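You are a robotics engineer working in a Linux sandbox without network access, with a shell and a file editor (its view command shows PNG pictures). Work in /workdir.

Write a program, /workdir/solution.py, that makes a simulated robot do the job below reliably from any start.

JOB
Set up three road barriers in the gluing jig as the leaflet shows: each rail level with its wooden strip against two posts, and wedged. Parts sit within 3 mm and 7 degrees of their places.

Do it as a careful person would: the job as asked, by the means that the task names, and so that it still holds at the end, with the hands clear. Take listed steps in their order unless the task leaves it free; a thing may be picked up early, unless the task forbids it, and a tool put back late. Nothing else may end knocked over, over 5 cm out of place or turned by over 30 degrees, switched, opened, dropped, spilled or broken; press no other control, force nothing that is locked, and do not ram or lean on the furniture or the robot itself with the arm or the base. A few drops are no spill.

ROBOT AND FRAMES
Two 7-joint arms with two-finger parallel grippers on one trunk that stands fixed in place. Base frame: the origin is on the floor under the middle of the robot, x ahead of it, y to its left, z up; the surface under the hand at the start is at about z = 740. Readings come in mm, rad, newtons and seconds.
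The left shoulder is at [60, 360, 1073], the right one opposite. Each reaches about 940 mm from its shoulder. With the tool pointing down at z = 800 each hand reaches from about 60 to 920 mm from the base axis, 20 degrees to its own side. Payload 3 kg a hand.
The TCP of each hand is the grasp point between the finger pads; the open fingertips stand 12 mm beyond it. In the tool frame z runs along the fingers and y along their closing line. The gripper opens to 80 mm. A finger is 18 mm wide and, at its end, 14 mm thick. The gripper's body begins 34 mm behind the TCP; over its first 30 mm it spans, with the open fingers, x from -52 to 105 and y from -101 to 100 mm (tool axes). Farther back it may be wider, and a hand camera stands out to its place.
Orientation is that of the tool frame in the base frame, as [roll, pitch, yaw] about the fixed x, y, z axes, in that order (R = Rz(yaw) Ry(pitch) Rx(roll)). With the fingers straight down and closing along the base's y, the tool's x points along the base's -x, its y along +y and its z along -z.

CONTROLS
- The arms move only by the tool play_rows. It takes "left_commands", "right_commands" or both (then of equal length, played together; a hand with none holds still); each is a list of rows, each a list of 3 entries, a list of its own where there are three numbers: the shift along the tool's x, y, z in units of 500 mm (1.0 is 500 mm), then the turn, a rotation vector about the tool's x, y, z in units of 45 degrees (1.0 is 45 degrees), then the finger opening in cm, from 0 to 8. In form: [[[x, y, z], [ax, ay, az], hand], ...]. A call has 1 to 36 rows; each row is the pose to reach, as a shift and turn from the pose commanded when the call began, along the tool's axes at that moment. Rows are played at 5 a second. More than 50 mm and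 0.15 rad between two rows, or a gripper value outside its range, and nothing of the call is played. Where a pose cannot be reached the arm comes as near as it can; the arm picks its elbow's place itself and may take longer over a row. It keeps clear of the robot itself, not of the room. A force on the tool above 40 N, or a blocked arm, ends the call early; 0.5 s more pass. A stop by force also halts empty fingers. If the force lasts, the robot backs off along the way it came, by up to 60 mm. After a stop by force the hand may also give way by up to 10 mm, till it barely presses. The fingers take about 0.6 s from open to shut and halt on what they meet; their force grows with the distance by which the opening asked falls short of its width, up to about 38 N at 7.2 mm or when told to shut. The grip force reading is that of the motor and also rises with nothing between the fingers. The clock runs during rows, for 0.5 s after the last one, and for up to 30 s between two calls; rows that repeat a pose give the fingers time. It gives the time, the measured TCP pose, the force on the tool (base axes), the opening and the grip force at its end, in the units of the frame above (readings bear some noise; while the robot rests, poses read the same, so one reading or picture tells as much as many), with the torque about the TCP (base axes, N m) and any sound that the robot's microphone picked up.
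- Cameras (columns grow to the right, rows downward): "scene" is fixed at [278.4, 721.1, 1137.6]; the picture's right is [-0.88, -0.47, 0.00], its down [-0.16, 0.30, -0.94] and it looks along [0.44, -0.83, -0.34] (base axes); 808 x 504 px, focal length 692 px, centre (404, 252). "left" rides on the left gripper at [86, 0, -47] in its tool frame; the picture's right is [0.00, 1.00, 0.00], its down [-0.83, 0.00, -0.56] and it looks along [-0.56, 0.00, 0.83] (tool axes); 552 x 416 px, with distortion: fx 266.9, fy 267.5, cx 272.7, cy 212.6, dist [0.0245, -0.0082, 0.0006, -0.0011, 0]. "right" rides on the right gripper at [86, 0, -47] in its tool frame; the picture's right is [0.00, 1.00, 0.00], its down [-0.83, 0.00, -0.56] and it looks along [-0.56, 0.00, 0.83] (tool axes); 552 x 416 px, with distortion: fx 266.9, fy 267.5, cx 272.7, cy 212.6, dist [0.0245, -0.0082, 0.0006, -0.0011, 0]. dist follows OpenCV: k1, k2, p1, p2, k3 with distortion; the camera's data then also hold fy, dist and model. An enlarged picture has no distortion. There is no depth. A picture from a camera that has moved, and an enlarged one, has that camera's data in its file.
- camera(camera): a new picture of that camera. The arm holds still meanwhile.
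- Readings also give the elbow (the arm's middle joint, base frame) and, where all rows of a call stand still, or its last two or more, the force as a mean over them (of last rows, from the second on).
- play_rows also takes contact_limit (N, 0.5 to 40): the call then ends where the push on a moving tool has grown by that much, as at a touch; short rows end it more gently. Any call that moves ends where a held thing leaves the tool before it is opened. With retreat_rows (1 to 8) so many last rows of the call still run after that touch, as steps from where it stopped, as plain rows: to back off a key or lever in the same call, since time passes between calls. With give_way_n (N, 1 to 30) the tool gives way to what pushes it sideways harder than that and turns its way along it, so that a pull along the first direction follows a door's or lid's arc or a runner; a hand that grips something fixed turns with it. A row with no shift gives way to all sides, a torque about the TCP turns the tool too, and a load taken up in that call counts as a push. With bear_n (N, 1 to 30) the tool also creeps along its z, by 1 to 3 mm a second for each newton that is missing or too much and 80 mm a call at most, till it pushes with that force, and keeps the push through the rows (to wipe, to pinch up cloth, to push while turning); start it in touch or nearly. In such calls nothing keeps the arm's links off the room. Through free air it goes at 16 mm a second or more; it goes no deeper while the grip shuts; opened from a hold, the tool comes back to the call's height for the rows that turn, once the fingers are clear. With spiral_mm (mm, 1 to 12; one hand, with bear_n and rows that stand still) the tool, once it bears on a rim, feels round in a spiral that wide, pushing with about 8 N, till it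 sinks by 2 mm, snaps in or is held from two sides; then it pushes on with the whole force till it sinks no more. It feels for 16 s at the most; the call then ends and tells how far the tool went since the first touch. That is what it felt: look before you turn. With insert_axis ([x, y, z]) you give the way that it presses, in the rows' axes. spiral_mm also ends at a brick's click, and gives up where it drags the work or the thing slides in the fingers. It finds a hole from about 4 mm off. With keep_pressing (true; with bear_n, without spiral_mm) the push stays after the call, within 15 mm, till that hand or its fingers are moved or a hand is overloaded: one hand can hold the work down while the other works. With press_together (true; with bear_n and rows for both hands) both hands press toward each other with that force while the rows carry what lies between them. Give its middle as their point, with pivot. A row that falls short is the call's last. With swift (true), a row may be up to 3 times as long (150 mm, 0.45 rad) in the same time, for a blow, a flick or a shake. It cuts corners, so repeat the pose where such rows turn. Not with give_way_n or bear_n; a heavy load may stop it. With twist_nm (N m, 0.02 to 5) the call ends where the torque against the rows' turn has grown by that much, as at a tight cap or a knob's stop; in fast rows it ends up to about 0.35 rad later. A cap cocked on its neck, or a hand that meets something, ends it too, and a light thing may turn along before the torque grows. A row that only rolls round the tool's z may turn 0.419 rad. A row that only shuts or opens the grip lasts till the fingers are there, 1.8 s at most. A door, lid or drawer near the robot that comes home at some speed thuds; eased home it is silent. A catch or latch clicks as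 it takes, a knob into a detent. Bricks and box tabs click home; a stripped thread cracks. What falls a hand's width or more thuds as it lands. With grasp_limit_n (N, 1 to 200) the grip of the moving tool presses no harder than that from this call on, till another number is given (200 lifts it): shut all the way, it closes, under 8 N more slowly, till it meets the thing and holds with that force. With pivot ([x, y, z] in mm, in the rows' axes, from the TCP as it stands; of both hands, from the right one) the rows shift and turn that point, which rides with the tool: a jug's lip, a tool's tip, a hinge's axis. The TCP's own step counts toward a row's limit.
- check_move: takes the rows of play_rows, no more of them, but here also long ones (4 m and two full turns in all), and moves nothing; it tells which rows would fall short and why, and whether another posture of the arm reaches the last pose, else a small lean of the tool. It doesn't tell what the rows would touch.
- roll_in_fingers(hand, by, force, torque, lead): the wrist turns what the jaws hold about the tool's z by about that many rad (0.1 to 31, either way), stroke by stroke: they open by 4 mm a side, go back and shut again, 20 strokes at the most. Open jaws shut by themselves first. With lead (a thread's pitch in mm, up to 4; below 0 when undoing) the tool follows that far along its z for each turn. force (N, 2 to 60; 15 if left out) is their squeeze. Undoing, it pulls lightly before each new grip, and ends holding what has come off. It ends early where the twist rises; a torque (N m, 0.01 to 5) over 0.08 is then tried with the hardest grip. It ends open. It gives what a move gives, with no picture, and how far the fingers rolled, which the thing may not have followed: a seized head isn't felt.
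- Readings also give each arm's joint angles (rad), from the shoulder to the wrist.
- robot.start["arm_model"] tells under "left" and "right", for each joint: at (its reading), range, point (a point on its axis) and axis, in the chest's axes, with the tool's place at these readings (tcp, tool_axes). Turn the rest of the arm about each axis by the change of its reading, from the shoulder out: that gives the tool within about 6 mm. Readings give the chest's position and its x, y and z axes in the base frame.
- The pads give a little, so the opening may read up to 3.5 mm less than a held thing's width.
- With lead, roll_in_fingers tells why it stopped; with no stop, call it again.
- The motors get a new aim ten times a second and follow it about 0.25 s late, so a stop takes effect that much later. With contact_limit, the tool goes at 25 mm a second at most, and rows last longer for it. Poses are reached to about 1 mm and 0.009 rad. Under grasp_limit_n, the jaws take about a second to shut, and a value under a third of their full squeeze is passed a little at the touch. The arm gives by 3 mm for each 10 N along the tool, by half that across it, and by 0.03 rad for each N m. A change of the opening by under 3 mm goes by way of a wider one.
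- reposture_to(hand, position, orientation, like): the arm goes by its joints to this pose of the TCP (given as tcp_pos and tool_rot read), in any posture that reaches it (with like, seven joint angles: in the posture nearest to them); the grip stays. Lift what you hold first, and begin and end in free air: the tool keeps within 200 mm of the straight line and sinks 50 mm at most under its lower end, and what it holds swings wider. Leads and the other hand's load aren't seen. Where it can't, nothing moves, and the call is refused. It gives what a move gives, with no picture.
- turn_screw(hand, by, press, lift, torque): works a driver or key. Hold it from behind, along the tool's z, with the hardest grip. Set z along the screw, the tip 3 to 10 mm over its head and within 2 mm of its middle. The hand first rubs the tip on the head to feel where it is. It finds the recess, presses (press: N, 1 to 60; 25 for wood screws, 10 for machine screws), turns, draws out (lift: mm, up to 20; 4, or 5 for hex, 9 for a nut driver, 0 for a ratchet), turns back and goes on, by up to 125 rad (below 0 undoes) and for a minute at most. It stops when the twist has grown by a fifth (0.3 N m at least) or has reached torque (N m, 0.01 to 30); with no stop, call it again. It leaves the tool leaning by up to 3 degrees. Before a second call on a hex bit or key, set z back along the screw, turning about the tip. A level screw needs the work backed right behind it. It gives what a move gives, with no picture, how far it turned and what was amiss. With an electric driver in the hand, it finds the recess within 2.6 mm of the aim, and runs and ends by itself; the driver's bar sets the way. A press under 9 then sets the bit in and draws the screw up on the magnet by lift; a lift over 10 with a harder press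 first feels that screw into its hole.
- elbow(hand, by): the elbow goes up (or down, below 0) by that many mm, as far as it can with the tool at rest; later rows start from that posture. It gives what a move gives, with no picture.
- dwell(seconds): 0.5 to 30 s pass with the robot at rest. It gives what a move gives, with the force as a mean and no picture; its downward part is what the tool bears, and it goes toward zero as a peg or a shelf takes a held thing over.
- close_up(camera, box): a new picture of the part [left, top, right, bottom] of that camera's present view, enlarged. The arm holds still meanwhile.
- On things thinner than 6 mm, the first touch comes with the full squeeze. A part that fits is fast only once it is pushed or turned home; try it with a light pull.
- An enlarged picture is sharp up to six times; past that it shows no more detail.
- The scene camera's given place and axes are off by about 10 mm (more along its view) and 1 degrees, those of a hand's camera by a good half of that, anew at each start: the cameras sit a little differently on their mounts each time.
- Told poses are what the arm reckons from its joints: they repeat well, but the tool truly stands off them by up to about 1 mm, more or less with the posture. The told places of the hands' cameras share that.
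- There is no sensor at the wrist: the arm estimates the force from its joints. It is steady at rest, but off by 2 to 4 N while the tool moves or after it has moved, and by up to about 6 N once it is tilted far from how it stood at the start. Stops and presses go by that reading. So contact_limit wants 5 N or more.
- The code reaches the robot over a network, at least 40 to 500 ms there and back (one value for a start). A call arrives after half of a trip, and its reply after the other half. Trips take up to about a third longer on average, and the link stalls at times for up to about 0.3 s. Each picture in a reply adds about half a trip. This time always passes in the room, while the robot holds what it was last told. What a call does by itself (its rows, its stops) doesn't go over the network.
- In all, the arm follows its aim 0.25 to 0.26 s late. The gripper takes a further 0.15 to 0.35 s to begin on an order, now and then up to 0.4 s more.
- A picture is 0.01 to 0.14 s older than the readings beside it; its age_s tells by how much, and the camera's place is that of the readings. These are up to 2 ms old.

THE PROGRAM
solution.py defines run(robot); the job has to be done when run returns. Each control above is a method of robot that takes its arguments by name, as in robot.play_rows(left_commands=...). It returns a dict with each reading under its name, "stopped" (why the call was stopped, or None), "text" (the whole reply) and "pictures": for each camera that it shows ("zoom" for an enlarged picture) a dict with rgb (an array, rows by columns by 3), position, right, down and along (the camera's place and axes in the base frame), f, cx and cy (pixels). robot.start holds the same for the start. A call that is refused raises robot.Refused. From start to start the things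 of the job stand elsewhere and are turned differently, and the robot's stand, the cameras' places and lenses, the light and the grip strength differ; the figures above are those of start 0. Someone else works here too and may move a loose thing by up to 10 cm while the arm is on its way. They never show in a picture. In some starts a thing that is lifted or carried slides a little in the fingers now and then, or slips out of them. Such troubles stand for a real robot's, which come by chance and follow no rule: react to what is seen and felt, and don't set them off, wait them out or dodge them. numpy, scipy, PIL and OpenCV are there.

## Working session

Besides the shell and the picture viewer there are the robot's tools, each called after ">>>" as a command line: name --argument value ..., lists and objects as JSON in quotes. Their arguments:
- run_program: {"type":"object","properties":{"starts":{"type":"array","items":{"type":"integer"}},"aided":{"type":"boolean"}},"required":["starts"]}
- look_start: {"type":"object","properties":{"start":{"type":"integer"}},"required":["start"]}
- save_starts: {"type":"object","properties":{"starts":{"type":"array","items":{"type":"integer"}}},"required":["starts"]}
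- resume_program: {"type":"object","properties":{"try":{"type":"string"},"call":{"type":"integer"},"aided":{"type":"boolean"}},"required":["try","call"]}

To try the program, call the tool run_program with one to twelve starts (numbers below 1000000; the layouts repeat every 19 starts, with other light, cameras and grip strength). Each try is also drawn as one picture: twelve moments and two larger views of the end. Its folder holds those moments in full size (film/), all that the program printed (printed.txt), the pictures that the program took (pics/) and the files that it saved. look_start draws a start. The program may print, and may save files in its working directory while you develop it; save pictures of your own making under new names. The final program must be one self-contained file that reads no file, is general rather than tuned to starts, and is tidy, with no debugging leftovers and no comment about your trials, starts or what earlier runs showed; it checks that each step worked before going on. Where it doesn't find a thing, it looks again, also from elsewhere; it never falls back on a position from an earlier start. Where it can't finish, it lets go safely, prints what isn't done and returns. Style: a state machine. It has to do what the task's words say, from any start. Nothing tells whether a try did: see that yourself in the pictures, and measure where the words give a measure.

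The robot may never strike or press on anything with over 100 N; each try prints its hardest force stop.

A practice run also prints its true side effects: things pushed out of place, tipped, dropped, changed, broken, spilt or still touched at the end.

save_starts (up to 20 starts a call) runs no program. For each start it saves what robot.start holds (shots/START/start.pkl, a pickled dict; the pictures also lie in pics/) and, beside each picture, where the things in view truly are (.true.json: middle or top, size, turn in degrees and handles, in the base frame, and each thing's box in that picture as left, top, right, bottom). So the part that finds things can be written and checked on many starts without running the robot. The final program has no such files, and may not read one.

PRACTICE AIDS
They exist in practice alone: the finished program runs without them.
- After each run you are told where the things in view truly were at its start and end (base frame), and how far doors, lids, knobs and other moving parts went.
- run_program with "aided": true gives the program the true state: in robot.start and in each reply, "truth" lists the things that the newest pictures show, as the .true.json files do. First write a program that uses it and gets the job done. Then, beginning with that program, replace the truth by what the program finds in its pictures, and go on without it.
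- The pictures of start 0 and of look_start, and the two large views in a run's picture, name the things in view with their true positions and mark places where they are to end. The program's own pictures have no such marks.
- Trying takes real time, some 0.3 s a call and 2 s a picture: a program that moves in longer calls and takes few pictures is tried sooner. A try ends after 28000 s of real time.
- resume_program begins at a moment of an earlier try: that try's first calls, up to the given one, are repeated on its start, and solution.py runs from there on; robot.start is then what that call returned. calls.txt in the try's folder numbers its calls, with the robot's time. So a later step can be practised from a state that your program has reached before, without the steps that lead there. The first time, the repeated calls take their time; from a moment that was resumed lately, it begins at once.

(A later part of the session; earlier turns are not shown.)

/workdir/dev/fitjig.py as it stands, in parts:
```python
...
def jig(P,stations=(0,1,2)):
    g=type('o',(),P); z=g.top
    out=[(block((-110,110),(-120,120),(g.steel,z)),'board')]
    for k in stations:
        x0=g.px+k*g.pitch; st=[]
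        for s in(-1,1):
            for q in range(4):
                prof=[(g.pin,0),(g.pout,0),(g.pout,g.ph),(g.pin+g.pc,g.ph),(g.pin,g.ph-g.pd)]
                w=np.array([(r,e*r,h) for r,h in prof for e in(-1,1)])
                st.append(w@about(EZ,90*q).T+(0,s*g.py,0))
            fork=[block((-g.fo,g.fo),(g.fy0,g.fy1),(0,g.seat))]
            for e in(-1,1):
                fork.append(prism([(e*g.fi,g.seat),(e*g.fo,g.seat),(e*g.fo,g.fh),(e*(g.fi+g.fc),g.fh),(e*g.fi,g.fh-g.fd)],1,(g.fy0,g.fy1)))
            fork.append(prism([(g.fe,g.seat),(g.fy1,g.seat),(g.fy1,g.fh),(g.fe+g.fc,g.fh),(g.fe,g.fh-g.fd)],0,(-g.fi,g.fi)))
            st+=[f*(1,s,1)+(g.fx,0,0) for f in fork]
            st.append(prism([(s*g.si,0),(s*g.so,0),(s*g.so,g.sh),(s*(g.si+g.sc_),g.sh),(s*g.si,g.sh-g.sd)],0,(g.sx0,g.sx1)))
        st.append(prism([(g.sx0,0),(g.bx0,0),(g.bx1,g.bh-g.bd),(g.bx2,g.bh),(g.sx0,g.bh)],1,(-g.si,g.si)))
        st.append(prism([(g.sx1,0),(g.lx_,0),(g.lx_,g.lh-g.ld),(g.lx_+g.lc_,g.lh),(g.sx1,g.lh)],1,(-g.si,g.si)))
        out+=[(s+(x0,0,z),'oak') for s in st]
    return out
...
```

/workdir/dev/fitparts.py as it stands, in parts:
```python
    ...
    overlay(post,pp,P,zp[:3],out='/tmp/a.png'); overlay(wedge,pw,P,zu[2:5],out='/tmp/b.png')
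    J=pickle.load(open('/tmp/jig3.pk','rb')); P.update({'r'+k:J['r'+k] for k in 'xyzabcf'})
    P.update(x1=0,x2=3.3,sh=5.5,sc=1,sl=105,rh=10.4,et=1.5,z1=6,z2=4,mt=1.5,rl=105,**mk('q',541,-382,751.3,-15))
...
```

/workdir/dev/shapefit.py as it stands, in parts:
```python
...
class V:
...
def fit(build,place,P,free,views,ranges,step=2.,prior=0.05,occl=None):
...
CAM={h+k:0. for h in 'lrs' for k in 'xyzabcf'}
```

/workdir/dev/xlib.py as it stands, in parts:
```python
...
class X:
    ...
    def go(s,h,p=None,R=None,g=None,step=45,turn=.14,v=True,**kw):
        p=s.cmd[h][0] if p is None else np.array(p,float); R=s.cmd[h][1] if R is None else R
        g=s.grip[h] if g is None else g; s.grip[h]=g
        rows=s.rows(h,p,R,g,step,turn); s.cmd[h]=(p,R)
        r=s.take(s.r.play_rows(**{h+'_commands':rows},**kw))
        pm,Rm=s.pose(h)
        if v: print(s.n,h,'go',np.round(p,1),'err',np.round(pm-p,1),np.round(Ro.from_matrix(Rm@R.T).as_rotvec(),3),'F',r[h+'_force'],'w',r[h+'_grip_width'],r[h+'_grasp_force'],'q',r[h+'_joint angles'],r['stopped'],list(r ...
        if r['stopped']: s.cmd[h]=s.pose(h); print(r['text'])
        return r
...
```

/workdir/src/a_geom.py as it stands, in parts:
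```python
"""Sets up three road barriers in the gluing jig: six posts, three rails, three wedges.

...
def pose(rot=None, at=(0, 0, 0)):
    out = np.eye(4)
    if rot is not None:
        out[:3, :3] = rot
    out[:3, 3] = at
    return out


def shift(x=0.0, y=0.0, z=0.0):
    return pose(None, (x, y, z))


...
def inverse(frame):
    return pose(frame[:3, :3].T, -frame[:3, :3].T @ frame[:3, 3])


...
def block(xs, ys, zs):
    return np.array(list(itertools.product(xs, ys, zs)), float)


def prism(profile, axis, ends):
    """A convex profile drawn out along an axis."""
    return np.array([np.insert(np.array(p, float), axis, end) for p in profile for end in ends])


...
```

View /tmp/m.png

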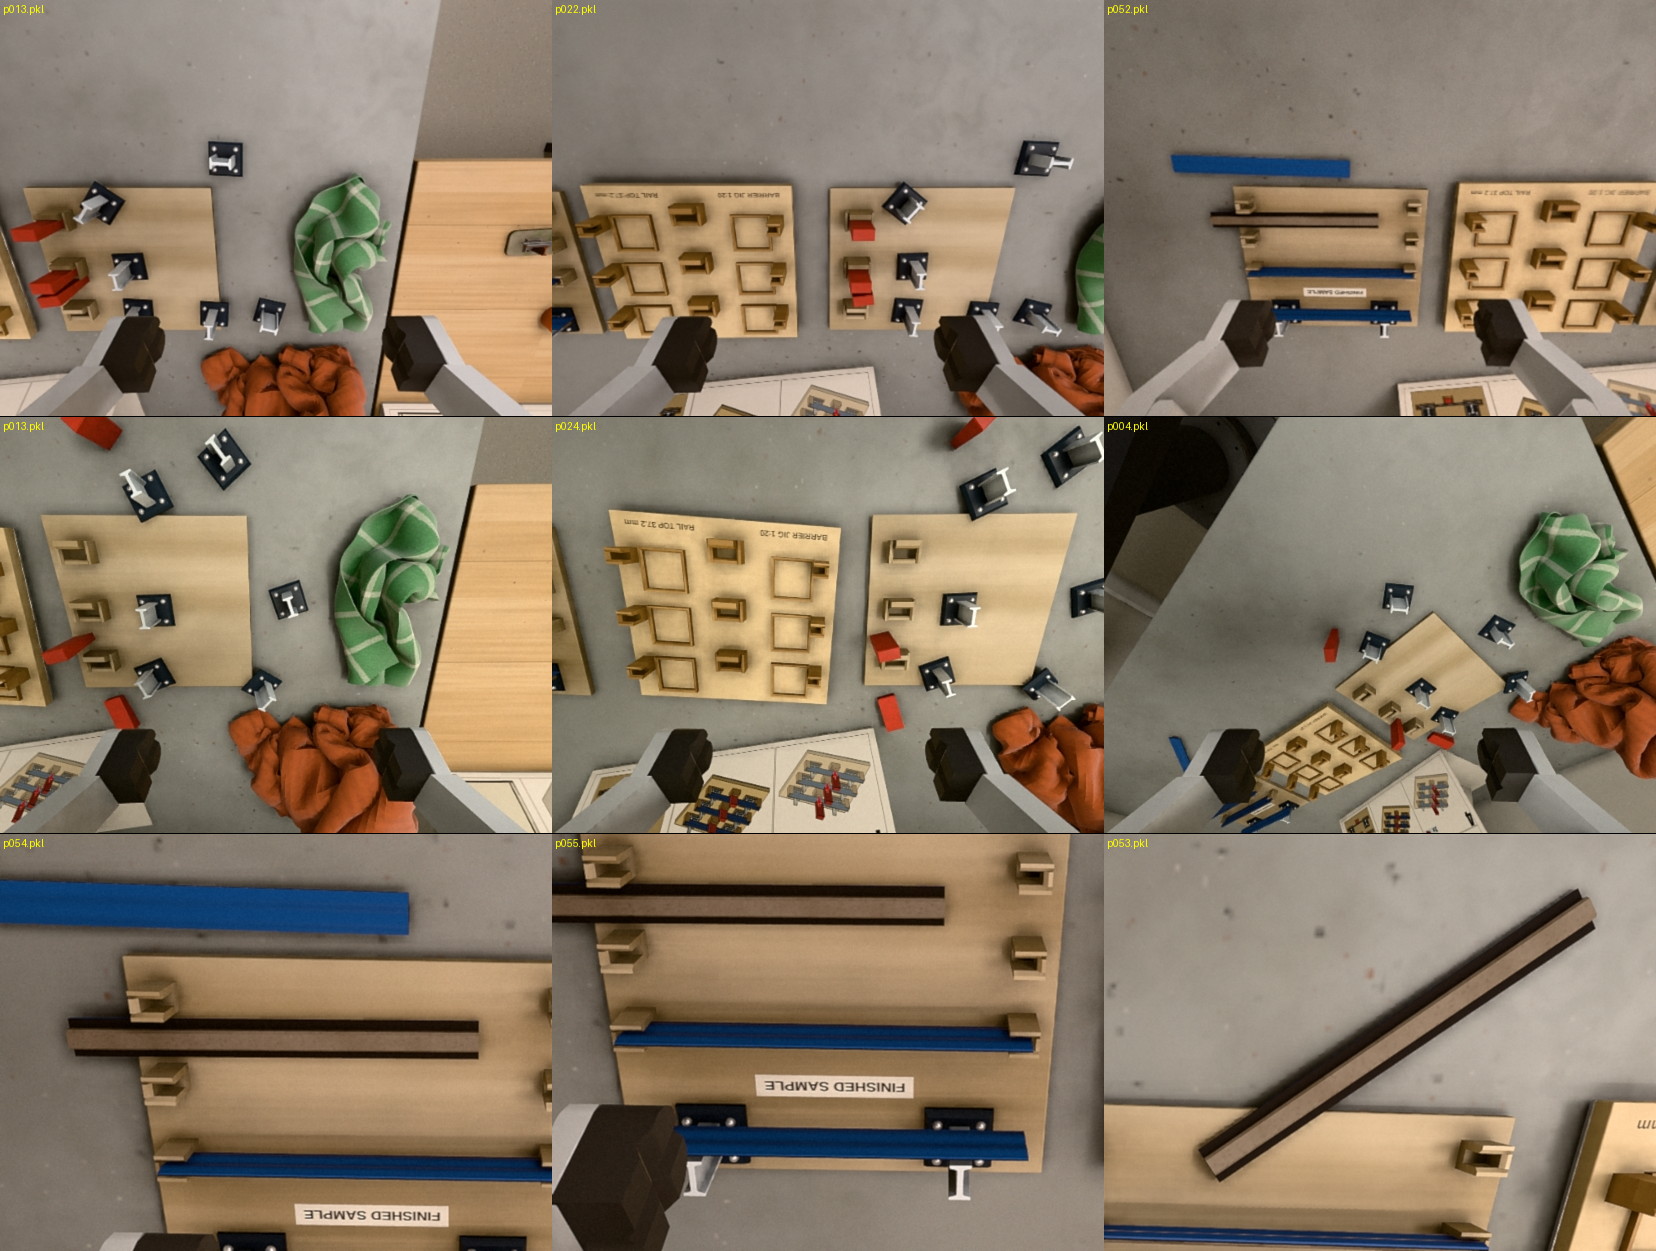

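```bash
cd /workdir; export OMP_NUM_THREADS=1 OPENBLAS_NUM_THREADS=1; cat > /tmp/f4.py <<'EOF'
__name__='x'
exec(open('/workdir/dev/fitjig.py').read().replace("block((-110,110),(-120,120),(g.steel,z))","block((-g.bw,g.bw),(-g.bl,g.bl),(g.steel,z))"))
import io,contextlib
np.set_printoptions(suppress=True,precision=2,linewidth=200)
def q(*a,**k):
    with contextlib.redirect_stdout(io.StringIO()) as o: P=fit(*a,**k)
    q.o=o.getvalue(); return P
J=pickle.load(open('/tmp/jig3.pk','rb')); J.update(pitch=64,px=-52,py=70,top=17.3,ph=4.9,pc=1.5,pd=1.5,pin=19.95,ld=1.5,lc_=1.5,lh=11.85)
def fing(P):
    g=type('o',(),P)
    pr=lambda w:[(w,g.z0),(w,g.z1-3),(w-.9,g.z1-.9),(w-3,g.z1),(-w,g.z0),(-w,g.z1-3),(-w+.9,g.z1-.9),(-w+3,g.z1)]
    return [(prism(pr(g.w),1,(g.y0,g.y1))+(g.ox,0,0),'pad'),(prism(pr(g.w),1,(g.y1,g.y2))+(g.ox,0,0),'metal')]
NOM=pose(np.array([[0,1,0],[-.8269,0,-.56235],[-.56235,0,.8269]]).T,(85.65,0,-47.75))
def fplace(P,v):
    w=v.d['state'][v.hand+'_grip_width']/2; T=v.told@inverse(NOM)@shift(0,P['oy'],0)
    return [T@shift(0,w,0),T@np.diag([1,-1,1,1.])@shift(0,w,0)]
out={}
for s in map(int,sys.argv[1:]):
    F=sorted(glob.glob(f'runs/006_start{s}/p*.pkl')); A=[V(f) for f in F]
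    t=[t for t in pickle.load(open(f'runs/006_start{s}/log.pkl','rb'))[0]['truth'] if t['name']=='gluing jig'][0]
    P=dict(J,**CAM); P.update(X=t['centre'][0],Y=t['centre'][1],yaw=t['yaw']+90)
    for h in('left','right'):
        B=[v for v in A if v.hand==h]; fi=[i for i,v in enumerate(B) if 'dist' in v.d['pic']]
        jv=[B[4],B[fi[2]+1]]+B[-3:]; cam=[h[0]+k for k in 'xyzabc']
        P=q(lambda P:jig(P,()),place,P,cam,jv,[14,10,6,3],step=4,prior=.5)
        P=q(jig,place,P,cam,jv,[2,1.5],step=10)
        P=q(jig,place,P,cam+['X','Y','yaw','Z'],jv,[1.2,.8],step=8); o=q.o.split('[')[0]
        P2=q(jig,place,P,cam+['X','Y','yaw','Z',h[0]+'f'],jv,[.8],step=8)
        P.update(z0=-5.4,z1=12,w=8.75,y0=.8,y1=9.2,y2=14.2,ox=0,oy=0)
        P=q(fing,fplace,P,['ox','oy'],B[1:4],[2,1.5],step=1)
        P=q(fing,fplace,P,['ox','oy','z0','z1','y1','y2','w'],B[1:4],[1.5,1,.7,.4],step=1)
        print(s,h[0],o,np.array([P[k] for k in cam+['X','Y','Z','yaw']]),round(P2[h[0]+'f'],2),np.array([P[k] for k in['ox','oy','z0','z1','y1','y2','w']]),q.o.split('[')[0])
    pickle.dump(P,open(f'runs/006_start{s}/cal.pk','wb'))
EOF
(python3 /tmp/f4.py 0 1 2 3 > /tmp/o1 2>&1 &) ; python3 /tmp/f4.py 4 5 6 7 8; cat /tmp/o1
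```

```text
4 l n 4458 med 0.26  [  3.74  -1.59  -7.09   0.81  -0.52   0.1  639.92 -70.09 741.11  -0.15] -0.32 [-0.73  0.89 -5.52 11.77  9.43 14.41  9.75] n 318 med 0.075 
4 r n 4448 med 0.196  [  4.34   0.29   2.75   0.22   2.24  -1.   640.15 -68.89 740.58  -0.02] -0.16 [-1.52  0.18 -5.23 12.26  9.47 14.4   9.8 ] n 338 med 0.059 
5 l n 3907 med 0.537  [-13.28   5.77 -13.73   1.11   6.13  -2.12 690.76  29.93 739.82   0.2 ] 1.82 [-0.1  -0.18 -5.77 12.07  9.07 14.11  8.59] n 124 med 0.1 
5 r n 4443 med 0.202  [  0.66  -1.95   3.07  -1.01   0.02  -3.81 689.99  31.13 740.9    0.03] -0.03 [-1.4   0.1  -5.52 12.07  9.54 14.38  9.63] n 325 med 0.071 
6 l n 3116 med 0.65  [ -5.7    0.13   3.13   1.2   -0.01  -1.85 690.09 -70.66 739.4    0.24] 0.45 [-2.48  0.52 -4.59 12.94  9.81 15.81  8.5 ] n 202 med 0.101 
6 r n 4550 med 0.177  [ -1.34   1.92   9.8    0.51  -0.84   1.51 689.7  -70.71 740.22   0.05] 0.04 [-1.16 -0.39 -5.03 12.72  9.54 14.36  9.56] n 342 med 0.06 
7 l n 4477 med 0.173  [  0.61  -0.53  15.94   0.02   0.08  -0.01 640.25 -69.79 739.35   0.11] -0.21 [-0.59 -0.12 -4.48 12.07  9.44 14.32  9.5 ] n 267 med 0.071 
7 r n 4577 med 0.194  [ -1.61   0.33 -10.61   0.    -1.07   1.71 639.61 -69.1  738.87   0.02] -0.09 [-0.78  0.06 -3.7  13.26  9.45 14.29  9.83] n 287 med 0.044 
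8 l n 3019 med 0.689  [ -1.8   -6.17   4.74  -4.68   1.16   4.28 640.17 -70.49 739.47  -0.12] 1.25 [-1.02 -0.75 -5.5  12.68  9.2  14.78  8.37] n 125 med 0.09 
8 r n 4520 med 0.171  [ -1.24  -1.57   6.35   0.42  -1.38  -1.64 640.41 -69.31 741.01   0.02] 0.05 [-1.28 -0.05 -5.85 11.6   9.41 14.22  9.77] n 290 med 0.073 
0 l n 4366 med 0.2  [  -0.4    -3.28    0.84   -0.48    0.17    0.38  740.7  -119.34  740.4     0.06] -0.24 [-0.7  -0.07 -5.24 12.46  9.49 14.4   9.64] n 327 med 0.066 
0 r n 4289 med 0.29  [   0.13    0.02   -8.32   -1.19   -0.52    0.72  740.94 -120.47  740.73   -0.  ] -0.51 [-1.95 -1.12 -5.33 11.9   9.39 14.21  9.74] n 330 med 0.054 
1 l n 4421 med 0.151  [ -1.65  -0.83   5.01   0.03  -2.01  -0.19 740.36 -69.35 740.53   0.05] 0.07 [-1.75  0.12 -5.12 12.69  9.67 14.56  9.59] n 316 med 0.058 
1 r n 4485 med 0.203  [ -1.92  -4.18  -7.72  -1.37   0.65  -0.53 740.68 -70.78 740.63  -0.06] -0.03 [-1.38 -0.22 -5.03 12.49  9.6  14.41  9.73] n 329 med 0.048 
2 l n 4415 med 0.234  [ -6.53  -0.74  -3.06   1.09  -0.81   0.55 690.21 -69.49 739.38   0.06] -0.14 [-1.19  0.07 -3.66 12.39  9.41 14.36  9.74] n 303 med 0.076 
2 r n 3331 med 0.616  [  1.76  -2.28   7.16  -1.97  -0.96  -0.47 690.52 -69.92 739.71  -0.04] 0.65 [ 0.96 -0.24 -5.27 11.32  8.97 13.9   9.03] n 234 med 0.109 
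3 l n 4160 med 0.308  [  0.66  -1.26  -0.95   1.17   0.59   0.52 649.41 -66.72 738.98  -4.  ] -0.48 [-1.54 -1.18 -4.79 11.36  9.56 14.48  9.66] n 322 med 0.055 
3 r n 4354 med 0.266  [  1.45   4.87  -6.09  -0.21   0.7   -1.61 649.13 -65.87 740.75  -4.28] -0.01 [-0.77  0.61 -4.66 12.31  9.32 14.13  9.74] n 289 med 0.071 
```

```bash
cd /workdir && ls -la . src dev runs shots && cat src/a_geom.py
```

```text
.:
total 40
drwxr-xr-x  8 agent agent 4096 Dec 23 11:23 .
drwxr-xr-x 22 root  root  4096 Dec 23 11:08 ..
drwxr-xr-x  2 agent agent 4096 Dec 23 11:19 dev
drwxr-xr-x  2 agent agent 4096 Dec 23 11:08 pics
drwxr-xr-x 15 agent agent 4096 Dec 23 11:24 runs
drwxr-xr-x 11 agent agent 4096 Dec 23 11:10 shots
-rw-r--r--  1 agent agent 3908 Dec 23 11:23 solution.py
drwxr-xr-x  2 agent agent 4096 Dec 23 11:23 src
drwxr-xr-x  3 agent agent 4096 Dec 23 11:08 start0

dev:
total 32
drwxr-xr-x 2 agent agent 4096 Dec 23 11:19 .
drwxr-xr-x 8 agent agent 4096 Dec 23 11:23 ..
-rw-r--r-- 1 agent agent 2413 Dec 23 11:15 ba.py
-rw-r--r-- 1 agent agent 2094 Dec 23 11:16 fitjig.py
-rw-r--r-- 1 agent agent 2809 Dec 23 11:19 fitparts.py
-rw-r--r-- 1 agent agent  711 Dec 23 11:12 mont.py
-rw-r--r-- 1 agent agent 4092 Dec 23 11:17 shapefit.py
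-rw-r--r-- 1 agent agent 2905 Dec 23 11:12 xlib.py

runs:
total 60
drwxr-xr-x 15 agent agent 4096 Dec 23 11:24 .
drwxr-xr-x  8 agent agent 4096 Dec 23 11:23 ..
drwxr-xr-x  4 agent agent 4096 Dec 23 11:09 001_start0
drwxr-xr-x  4 agent agent 4096 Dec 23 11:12 003_start0
drwxr-xr-x  4 agent agent 4096 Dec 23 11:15 004_start4
drwxr-xr-x  4 agent agent 4096 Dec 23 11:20 005_start4
drwxr-xr-x  4 agent agent 4096 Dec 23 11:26 006_start0
drwxr-xr-x  4 agent agent 4096 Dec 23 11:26 006_start1
drwxr-xr-x  4 agent agent 4096 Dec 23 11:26 006_start2
drwxr-xr-x  4 agent agent 4096 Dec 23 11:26 006_start3
drwxr-xr-x  4 agent agent 4096 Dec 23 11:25 006_start4
drwxr-xr-x  4 agent agent 4096 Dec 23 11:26 006_start5
drwxr-xr-x  4 agent agent 4096 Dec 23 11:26 006_start6
drwxr-xr-x  4 agent agent 4096 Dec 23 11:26 006_start7
drwxr-xr-x  4 agent agent 4096 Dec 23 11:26 006_start8

shots:
total 44
drwxr-xr-x 11 agent agent 4096 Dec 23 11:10 .
drwxr-xr-x  8 agent agent 4096 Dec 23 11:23 ..
drwxr-xr-x  3 agent agent 4096 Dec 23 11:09 0
drwxr-xr-x  3 agent agent 4096 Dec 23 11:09 1
drwxr-xr-x  3 agent agent 4096 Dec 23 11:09 2
drwxr-xr-x  3 agent agent 4096 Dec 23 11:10 3
drwxr-xr-x  3 agent agent 4096 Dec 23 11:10 4
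drwxr-xr-x  3 agent agent 4096 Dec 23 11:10 5
drwxr-xr-x  3 agent agent 4096 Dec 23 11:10 6
drwxr-xr-x  3 agent agent 4096 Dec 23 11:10 7
drwxr-xr-x  3 agent agent 4096 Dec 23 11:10 8

src:
total 24
drwxr-xr-x 2 agent agent 4096 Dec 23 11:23 .
drwxr-xr-x 8 agent agent 4096 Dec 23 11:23 ..
-rw-r--r-- 1 agent agent 6841 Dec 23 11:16 a_geom.py
-rw-r--r-- 1 agent agent 4611 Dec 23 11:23 d_arms.py
"""Sets up three road barriers in the gluing jig: six posts, three rails, three wedges.

Every part is found by fitting its solid model to the hand cameras' pictures, carried by a
grasp that is checked against a model of the bench, measured again in the fingers, set in
by touch and looked at once more before the state machine goes on.
Lengths are in mm; a pose is a 4 x 4 matrix.
"""
import itertools

import cv2
import numpy as np
from scipy.spatial import ConvexHull, cKDTree
from scipy.spatial.transform import Rotation

# ---------------------------------------------------------------- poses

EX, EY, EZ = np.eye(3)


def pose(rot=None, at=(0, 0, 0)):
    out = np.eye(4)
    if rot is not None:
        out[:3, :3] = rot
    out[:3, 3] = at
    return out


def shift(x=0.0, y=0.0, z=0.0):
    return pose(None, (x, y, z))


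def spin(vector):
    """The rotation matrix of a rotation vector."""
    return cv2.Rodrigues(np.asarray(vector, float))[0]


def about(axis, degrees):
    return spin(np.radians(degrees) * np.asarray(axis, float))


def rotvec(rot):
    return Rotation.from_matrix(rot).as_rotvec()


def inverse(frame):
    return pose(frame[:3, :3].T, -frame[:3, :3].T @ frame[:3, 3])


def carry(frame, points):
    return np.asarray(points, float) @ frame[:3, :3].T + frame[:3, 3]


def unit(vector):
    return vector / np.maximum(np.linalg.norm(vector, axis=-1, keepdims=True), 1e-12)


def cross(a, b):
    return a[..., [1, 2, 0]] * b[..., [2, 0, 1]] - a[..., [2, 0, 1]] * b[..., [1, 2, 0]]


def apart(a, b):
    """How far two poses lie apart, in mm and degrees."""
    cosine = (np.sum(a[:3, :3] * b[:3, :3]) - 1) / 2
    return np.linalg.norm(a[:3, 3] - b[:3, 3]), np.degrees(np.arccos(np.clip(cosine, -1, 1)))


def heading(vector):
    return np.degrees(np.arctan2(vector[1], vector[0]))


def turned(frame, rot, centre):
    """The pose after a turn about a point of the room."""
    return pose(rot, centre - rot @ centre) @ frame


# ---------------------------------------------------------------- solid models

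def block(xs, ys, zs):
    return np.array(list(itertools.product(xs, ys, zs)), float)


def prism(profile, axis, ends):
    """A convex profile drawn out along an axis."""
    return np.array([np.insert(np.array(p, float), axis, end) for p in profile for end in ends])


class Solid:
    """A convex piece of one material."""

    def __init__(self, corners, material):
        self.corners, self.material = corners, material
        planes = ConvexHull(corners).equations
        self.planes = planes[np.sort(np.unique(planes.round(4) + 0.0, axis=0, return_index=True)[1])]
        self.touching = np.abs(corners @ self.planes[:, :3].T + self.planes[:, 3]) < 1e-3

    def edges(self):
        shared = self.touching.astype(int) @ self.touching.T
        return list(zip(*np.nonzero(np.triu(shared, 1) >= 2)))

    def skin(self, step):
        """Points spread over all faces."""
        points = [self.corners]
        for i, j in self.edges():
            count = int(np.linalg.norm(self.corners[j] - self.corners[i]) / step) + 2
            points.append(np.linspace(self.corners[i], self.corners[j], count))
        for plane, on in zip(self.planes, self.touching.T):
            rim = self.corners[on]
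            u = unit(rim[1] - rim[0])
            axes = np.array([u, cross(plane[:3], u)])
            flat = (rim - rim[0]) @ axes.T
            grid = block(*(np.arange(lo + step / 2, hi, step) for lo, hi in zip(flat.min(0), flat.max(0))), [0])
            if len(grid):
                grid = rim[0] + grid[:, :2] @ axes
                points.append(grid[(grid @ self.planes[:, :3].T + self.planes[:, 3]).max(1) < 1e-3])
        return np.vstack(points)


class Shape:
    """A union of convex solids, with sample points on the edges that a camera can see."""

    def __init__(self, pieces, step, skin_step=3.0):
        self.solids = [Solid(*piece) for piece in pieces]
        self.corners = np.vstack([s.corners for s in self.solids])
        self.low, self.high = self.corners.min(0), self.corners.max(0)
        self.middle = (self.low + self.high) / 2
        self.box = block(*zip(self.low, self.high))
        self.planes = np.vstack([s.planes for s in self.solids]).astype(np.float32)
        self.first = np.cumsum([0] + [len(s.planes) for s in self.solids[:-1]])
        self._sample_edges(step)
        skin = np.vstack([s.skin(skin_step) for s in self.solids])
        self.skin = skin[np.unique((skin / min(skin_step / 2, 1.5)).round(), axis=0, return_index=True)[1]]

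    def gaps(self, points):
        """For each point and solid, about how far the point lies outside it."""
        heights = points.astype(np.float32) @ self.planes[:, :3].T + self.planes[:, 3]
        return np.maximum.reduceat(heights, self.first, axis=1)

    def _sample_edges(self, step):
        ends, shares, base = [], [], 0
        for solid in self.solids:
            for i, j in solid.edges():
                length = np.linalg.norm(solid.corners[j] - solid.corners[i])
                count = int(np.ceil((length / step) ** 0.8)) if length > 2.2 else 0
                ends += [(base + i, base + j)] * count
                shares += [(k + 0.7) / (count + 0.4) for k in range(count)]
            base += len(solid.corners)
        ends, shares = np.array(ends), np.array(shares)[:, None]
        a, b = self.corners[ends[:, 0]], self.corners[ends[:, 1]]
        points, along = a + shares * (b - a), unit(b - a)
        u = unit(cross(along, np.array([0.31, 0.57, 0.76])))
        v = cross(along, u)
        names = np.unique([s.material for s in self.solids], return_inverse=True)[1]
        ring = []
        for angle in np.linspace(0, 2 * np.pi, 24, endpoint=False):
            gaps = self.gaps(points + 0.15 * (np.cos(angle) * u + np.sin(angle) * v))
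            ring.append(np.where(gaps.min(1) < 0, names[gaps.argmin(1)], -1))
        ring = np.array(ring)
        filled = (ring >= 0).sum(0)
        mixed = ((ring >= 0) & (ring != ring.max(0))).any(0)
        keep = (filled < 23) & (mixed | (np.abs(filled - 12) > 1))
        self.points, self.along = points[keep], along[keep]
        self.ends, self.shares = ends[keep], shares[keep]

    def hides(self, points, eye, grow=-0.04):
        """Which of the points this shape hides from the eye; all in its own frame."""
        normals, offsets = self.planes[:, :3], self.planes[:, 3] - np.float32(grow)
        start = points.astype(np.float32) @ normals.T + offsets
        rate = (normals @ eye.astype(np.float32) + offsets) - start
        rate[np.abs(rate) < 1e-6] = 1e-6
        when = -start / rate
        enter = np.maximum.reduceat(np.where(rate < 0, when, 0), self.first, axis=1)
        leave = np.minimum.reduceat(np.where(rate > 0, when, 1), self.first, axis=1)
        return (enter < leave).any(1)
```

```bash
cd /workdir && cat src/d_arms.py && cat dev/xlib.py && cat dev/mont.py
```

```text
# ---------------------------------------------------------------- arms

HANDS = ("left", "right")
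OTHER = {"left": "right", "right": "left"}
SIDE = {"left": 1, "right": -1}
DOWN = np.diag([-1.0, 1.0, -1.0])
OPEN = 80.0


class Trouble(Exception):
    """A step did not work out; the state machine looks again and goes on from what it sees."""


def tool_pose(at, yaw=0.0, lean=(0, 0, 0)):
    """Fingers down, turned by yaw, then leant by a level rotation vector (degrees)."""
    return pose(spin(np.radians(lean)) @ about(EZ, yaw) @ DOWN, at)


def lean_and_yaw(tools):
    """The inverse of tool_pose for a stack of poses."""
    x, z = tools[:, :3, 0], tools[:, :3, 2]
    lean = unit(cross(-EZ, z)) * np.arccos(np.clip(-z[:, 2:], -1, 1))
    level = Rotation.from_rotvec(-lean).apply(np.array(x))
    return np.degrees(lean), np.degrees(np.arctan2(-level[:, 1], -level[:, 0]))


class Chain:
    """The kinematics of one arm with its elbow up."""

    RESERVE = np.array([0.15, 0.15, 0.0, 0.2, 0.2, 0.2, 0.3])
    LEAST_ELBOW_BEND, LEAST_WRIST_BEND = 0.72, 0.3

    def __init__(self, model, chest, side):
        self.side = side
        self.rest = np.array(model["at"])
        self.points = np.array(model["point"]) + chest
        self.axes = unit(np.array(model["axis"]))
        self.tool = pose(np.array(model["tool_axes"]).T, np.array(model["tcp"]) + chest)
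        self.low, self.high = np.array(model["range"]).T + [self.RESERVE, -self.RESERVE]
        self.low[3], self.low[5] = self.LEAST_ELBOW_BEND, self.LEAST_WRIST_BEND

    def bearing(self, tools):
        return heading((tools[:, :3, 3] - self.points[0]).T)

    def unwound(self, tools):
        """Lean and yaw, with the yaw taken on the turn that the last joint can make."""
        lean, yaw = lean_and_yaw(tools)
        middle = self.bearing(tools) + self.side * np.degrees(self.low[6] + self.high[6]) / 2
        return lean, middle + (yaw - middle + 180) % 360 - 180

    def forward(self, joints):
        count = len(joints)
        rot, at = np.tile(np.eye(3), (count, 1, 1)), np.zeros((count, 3))
        points, axes = np.zeros((2, count, 7, 3))
        for k, (point, axis) in enumerate(zip(self.points, self.axes)):
            points[:, k], axes[:, k] = rot @ point + at, rot @ axis
            angle = (joints[:, k] - self.rest[k])[:, None, None]
            skew = cross(np.eye(3), axis)
            rot = rot @ (np.eye(3) + np.sin(angle) * skew + (1 - np.cos(angle)) * (skew @ skew))
            at = points[:, k] - rot @ point
        return rot @ self.tool[:3, :3], rot @ self.tool[:3, 3] + at, points, axes

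    def solve(self, tools):
        """For a stack of tool poses: the joint angles, and which poses are well in reach."""
        tools = np.asarray(tools).reshape(-1, 4, 4)
        bearing = self.bearing(tools)
        joints = np.tile([0.0, 0.6, 0.0, 1.8, 0.0, 1.0, 0.0], (len(tools), 1))
        joints[:, 0] = -self.side * np.radians(bearing)
        joints[:, 6] = self.side * np.radians(self.unwound(tools)[1] - bearing)
        for _ in range(22):
            rot, at, points, axes = self.forward(joints)
            error = np.hstack([(tools[:, :3, 3] - at) / 400,
                               cross(rot.transpose(0, 2, 1), tools[:, :3, :3].transpose(0, 2, 1)).sum(1) / 2])
            jacobian = np.concatenate([cross(axes, at[:, None] - points) / 400, axes], axis=2)
            jacobian[:, 2] = 0
            normal = jacobian @ jacobian.transpose(0, 2, 1) + 1e-3 * np.eye(7)
            step = np.linalg.solve(normal, jacobian @ error[..., None])[..., 0]
            step /= np.maximum(1, np.abs(step).max(1, keepdims=True) / 0.4)
            joints = np.clip(joints + step, self.low, self.high)
        return joints, np.linalg.norm(error, axis=1) < 2e-3

    def forearm(self, joints):
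        """Points along the wrist and forearm, for a stack of postures."""
        points = self.forward(np.atleast_2d(joints))[2]
        shares = np.linspace(0, 1, 7)[None, :, None]
        return np.concatenate([points[:, [4]] * (1 - shares) + points[:, [3]] * shares,
                               points[:, [6]]], axis=1)

    def between(self, start, end, step=40.0, turn=7.0):
        """Evenly spaced poses after start, up to end."""
        lean, yaw = self.unwound(np.array([start, end]))
        swing = np.hypot(yaw[1] - yaw[0], np.linalg.norm(lean[1] - lean[0]))
        count = int(max(apart(start, end)[0] / step, swing / turn)) + 1
        return [tool_pose(*(a + (b - a) * k / count for a, b in ((start[:3, 3], end[:3, 3]), yaw, lean)))
                for k in range(1, count + 1)]


import numpy as np, pickle, time
from scipy.spatial.transform import Rotation as Ro
DOWN=np.diag([-1.,1,-1])
def rz(a): return Ro.from_euler('z',a,degrees=True).as_matrix()
def ry(a): return Ro.from_euler('y',a,degrees=True).as_matrix()
def rx(a): return Ro.from_euler('x',a,degrees=True).as_matrix()
class X:
    def __init__(s,robot):
        s.r=robot; s.last=dict(robot.start); s.cmd={}; s.grip={}; s.log=[]; s.n=0
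        for h in('left','right'):
            s.cmd[h]=s.pose(h); s.grip[h]=8.0
    def pose(s,h):
        return np.array(s.last[h+'_tcp_pos'],float),Ro.from_euler('xyz',s.last[h+'_tool_rot']).as_matrix()
    def take(s,r):
        s.n+=1
        s.last.update({k:v for k,v in r.items()})
        d={k:v for k,v in s.last.items() if k not in('pictures','text')}
        d['n']=s.n; d['pics']={k:{a:b for a,b in v.items() if a!='rgb'} for k,v in r.get('pictures',{}).items()}
        d['cmd']=dict(s.cmd)
        s.log.append(d); pickle.dump(s.log,open('log.pkl','wb'))
        for k,v in r.get('pictures',{}).items():
            c=s.camera; pickle.dump(dict(pic=v,hand=c,pose=s.pose(c) if c!='scene' else None,state=d),open('p%03d.pkl'%s.n,'wb'))
        return r
    def rows(s,h,p,R,g,step=45,turn=.14):
        p0,R0=s.cmd[h]; d=R0.T@(np.array(p,float)-p0); w=Ro.from_matrix(R0.T@R).as_rotvec()
        n=int(max(1,np.ceil(np.linalg.norm(d)/step),np.ceil(np.linalg.norm(w)/turn)))
        return [[(d*k/n/500).tolist(),(w*k/n/(np.pi/4)).tolist(),g] for k in range(1,n+1)]
    def go(s,h,p=None,R=None,g=None,step=45,turn=.14,v=True,**kw):
        p=s.cmd[h][0] if p is None else np.array(p,float); R=s.cmd[h][1] if R is None else R
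        g=s.grip[h] if g is None else g; s.grip[h]=g
        rows=s.rows(h,p,R,g,step,turn); s.cmd[h]=(p,R)
        r=s.take(s.r.play_rows(**{h+'_commands':rows},**kw))
        pm,Rm=s.pose(h)
        if v: print(s.n,h,'go',np.round(p,1),'err',np.round(pm-p,1),np.round(Ro.from_matrix(Rm@R.T).as_rotvec(),3),'F',r[h+'_force'],'w',r[h+'_grip_width'],r[h+'_grasp_force'],'q',r[h+'_joint angles'],r['stopped'],list(r.get('pictures',{})))
        if r['stopped']: s.cmd[h]=s.pose(h); print(r['text'])
        return r
    def cam(s,c):
        s.camera=c; r=s.take(s.r.camera(camera=c)); return r['pictures'][c]
    def zoom(s,c,box):
        s.camera=c; r=s.take(s.r.close_up(camera=c,box=[float(b) for b in box])); return r['pictures']['zoom']
    def view(s,h,tgt,dist,yaw=0,tilt=0):
        R=rz(yaw)@ry(tilt)@DOWN
        a=R@np.array([-.5624,0,.8269]); c=np.array(tgt)-a*dist
        return s.go(h,c-R@np.array([86,0,-47.]),R)
    def zoom_at(s,h,P,mm):
        p,R=s.pose(h); q=R.T@(np.array(P)-p)-np.array([86,0,-47.])
        z=q@np.array([-.5624,0,.8269]); u=272.7+267*q[1]/z; v=212.6+267*(q@np.array([-.8269,0,-.5624]))/z
        w=max(46,267*mm/2/z); hh=w*416/552
        return s.zoom(h,[max(0,u-w),max(0,v-hh),min(552,u+w),min(416,v+hh)])
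import sys
from PIL import Image, ImageDraw
def mont(files,cols,out,scale=1.0):
    import pickle
    ims=[Image.fromarray(pickle.load(open(f,'rb'))['pic']['rgb']) if f.endswith('pkl') else Image.open(f).convert('RGB') for f in files]
    ims=[i.resize((int(i.width*scale),int(i.height*scale)),Image.LANCZOS) for i in ims]
    w=max(i.width for i in ims);h=max(i.height for i in ims)
    W=Image.new('RGB',(w*cols,h*((len(ims)+cols-1)//cols)))
    for k,i in enumerate(ims):
        ImageDraw.Draw(i).text((3,3),files[k].split('/')[-1],fill=(255,255,0))
        W.paste(i,(w*(k%cols),h*(k//cols)))
    W.save(out)
if __name__=='__main__':
    mont(sys.argv[3:],int(sys.argv[1]),'/tmp/m.png',float(sys.argv[2]))
```

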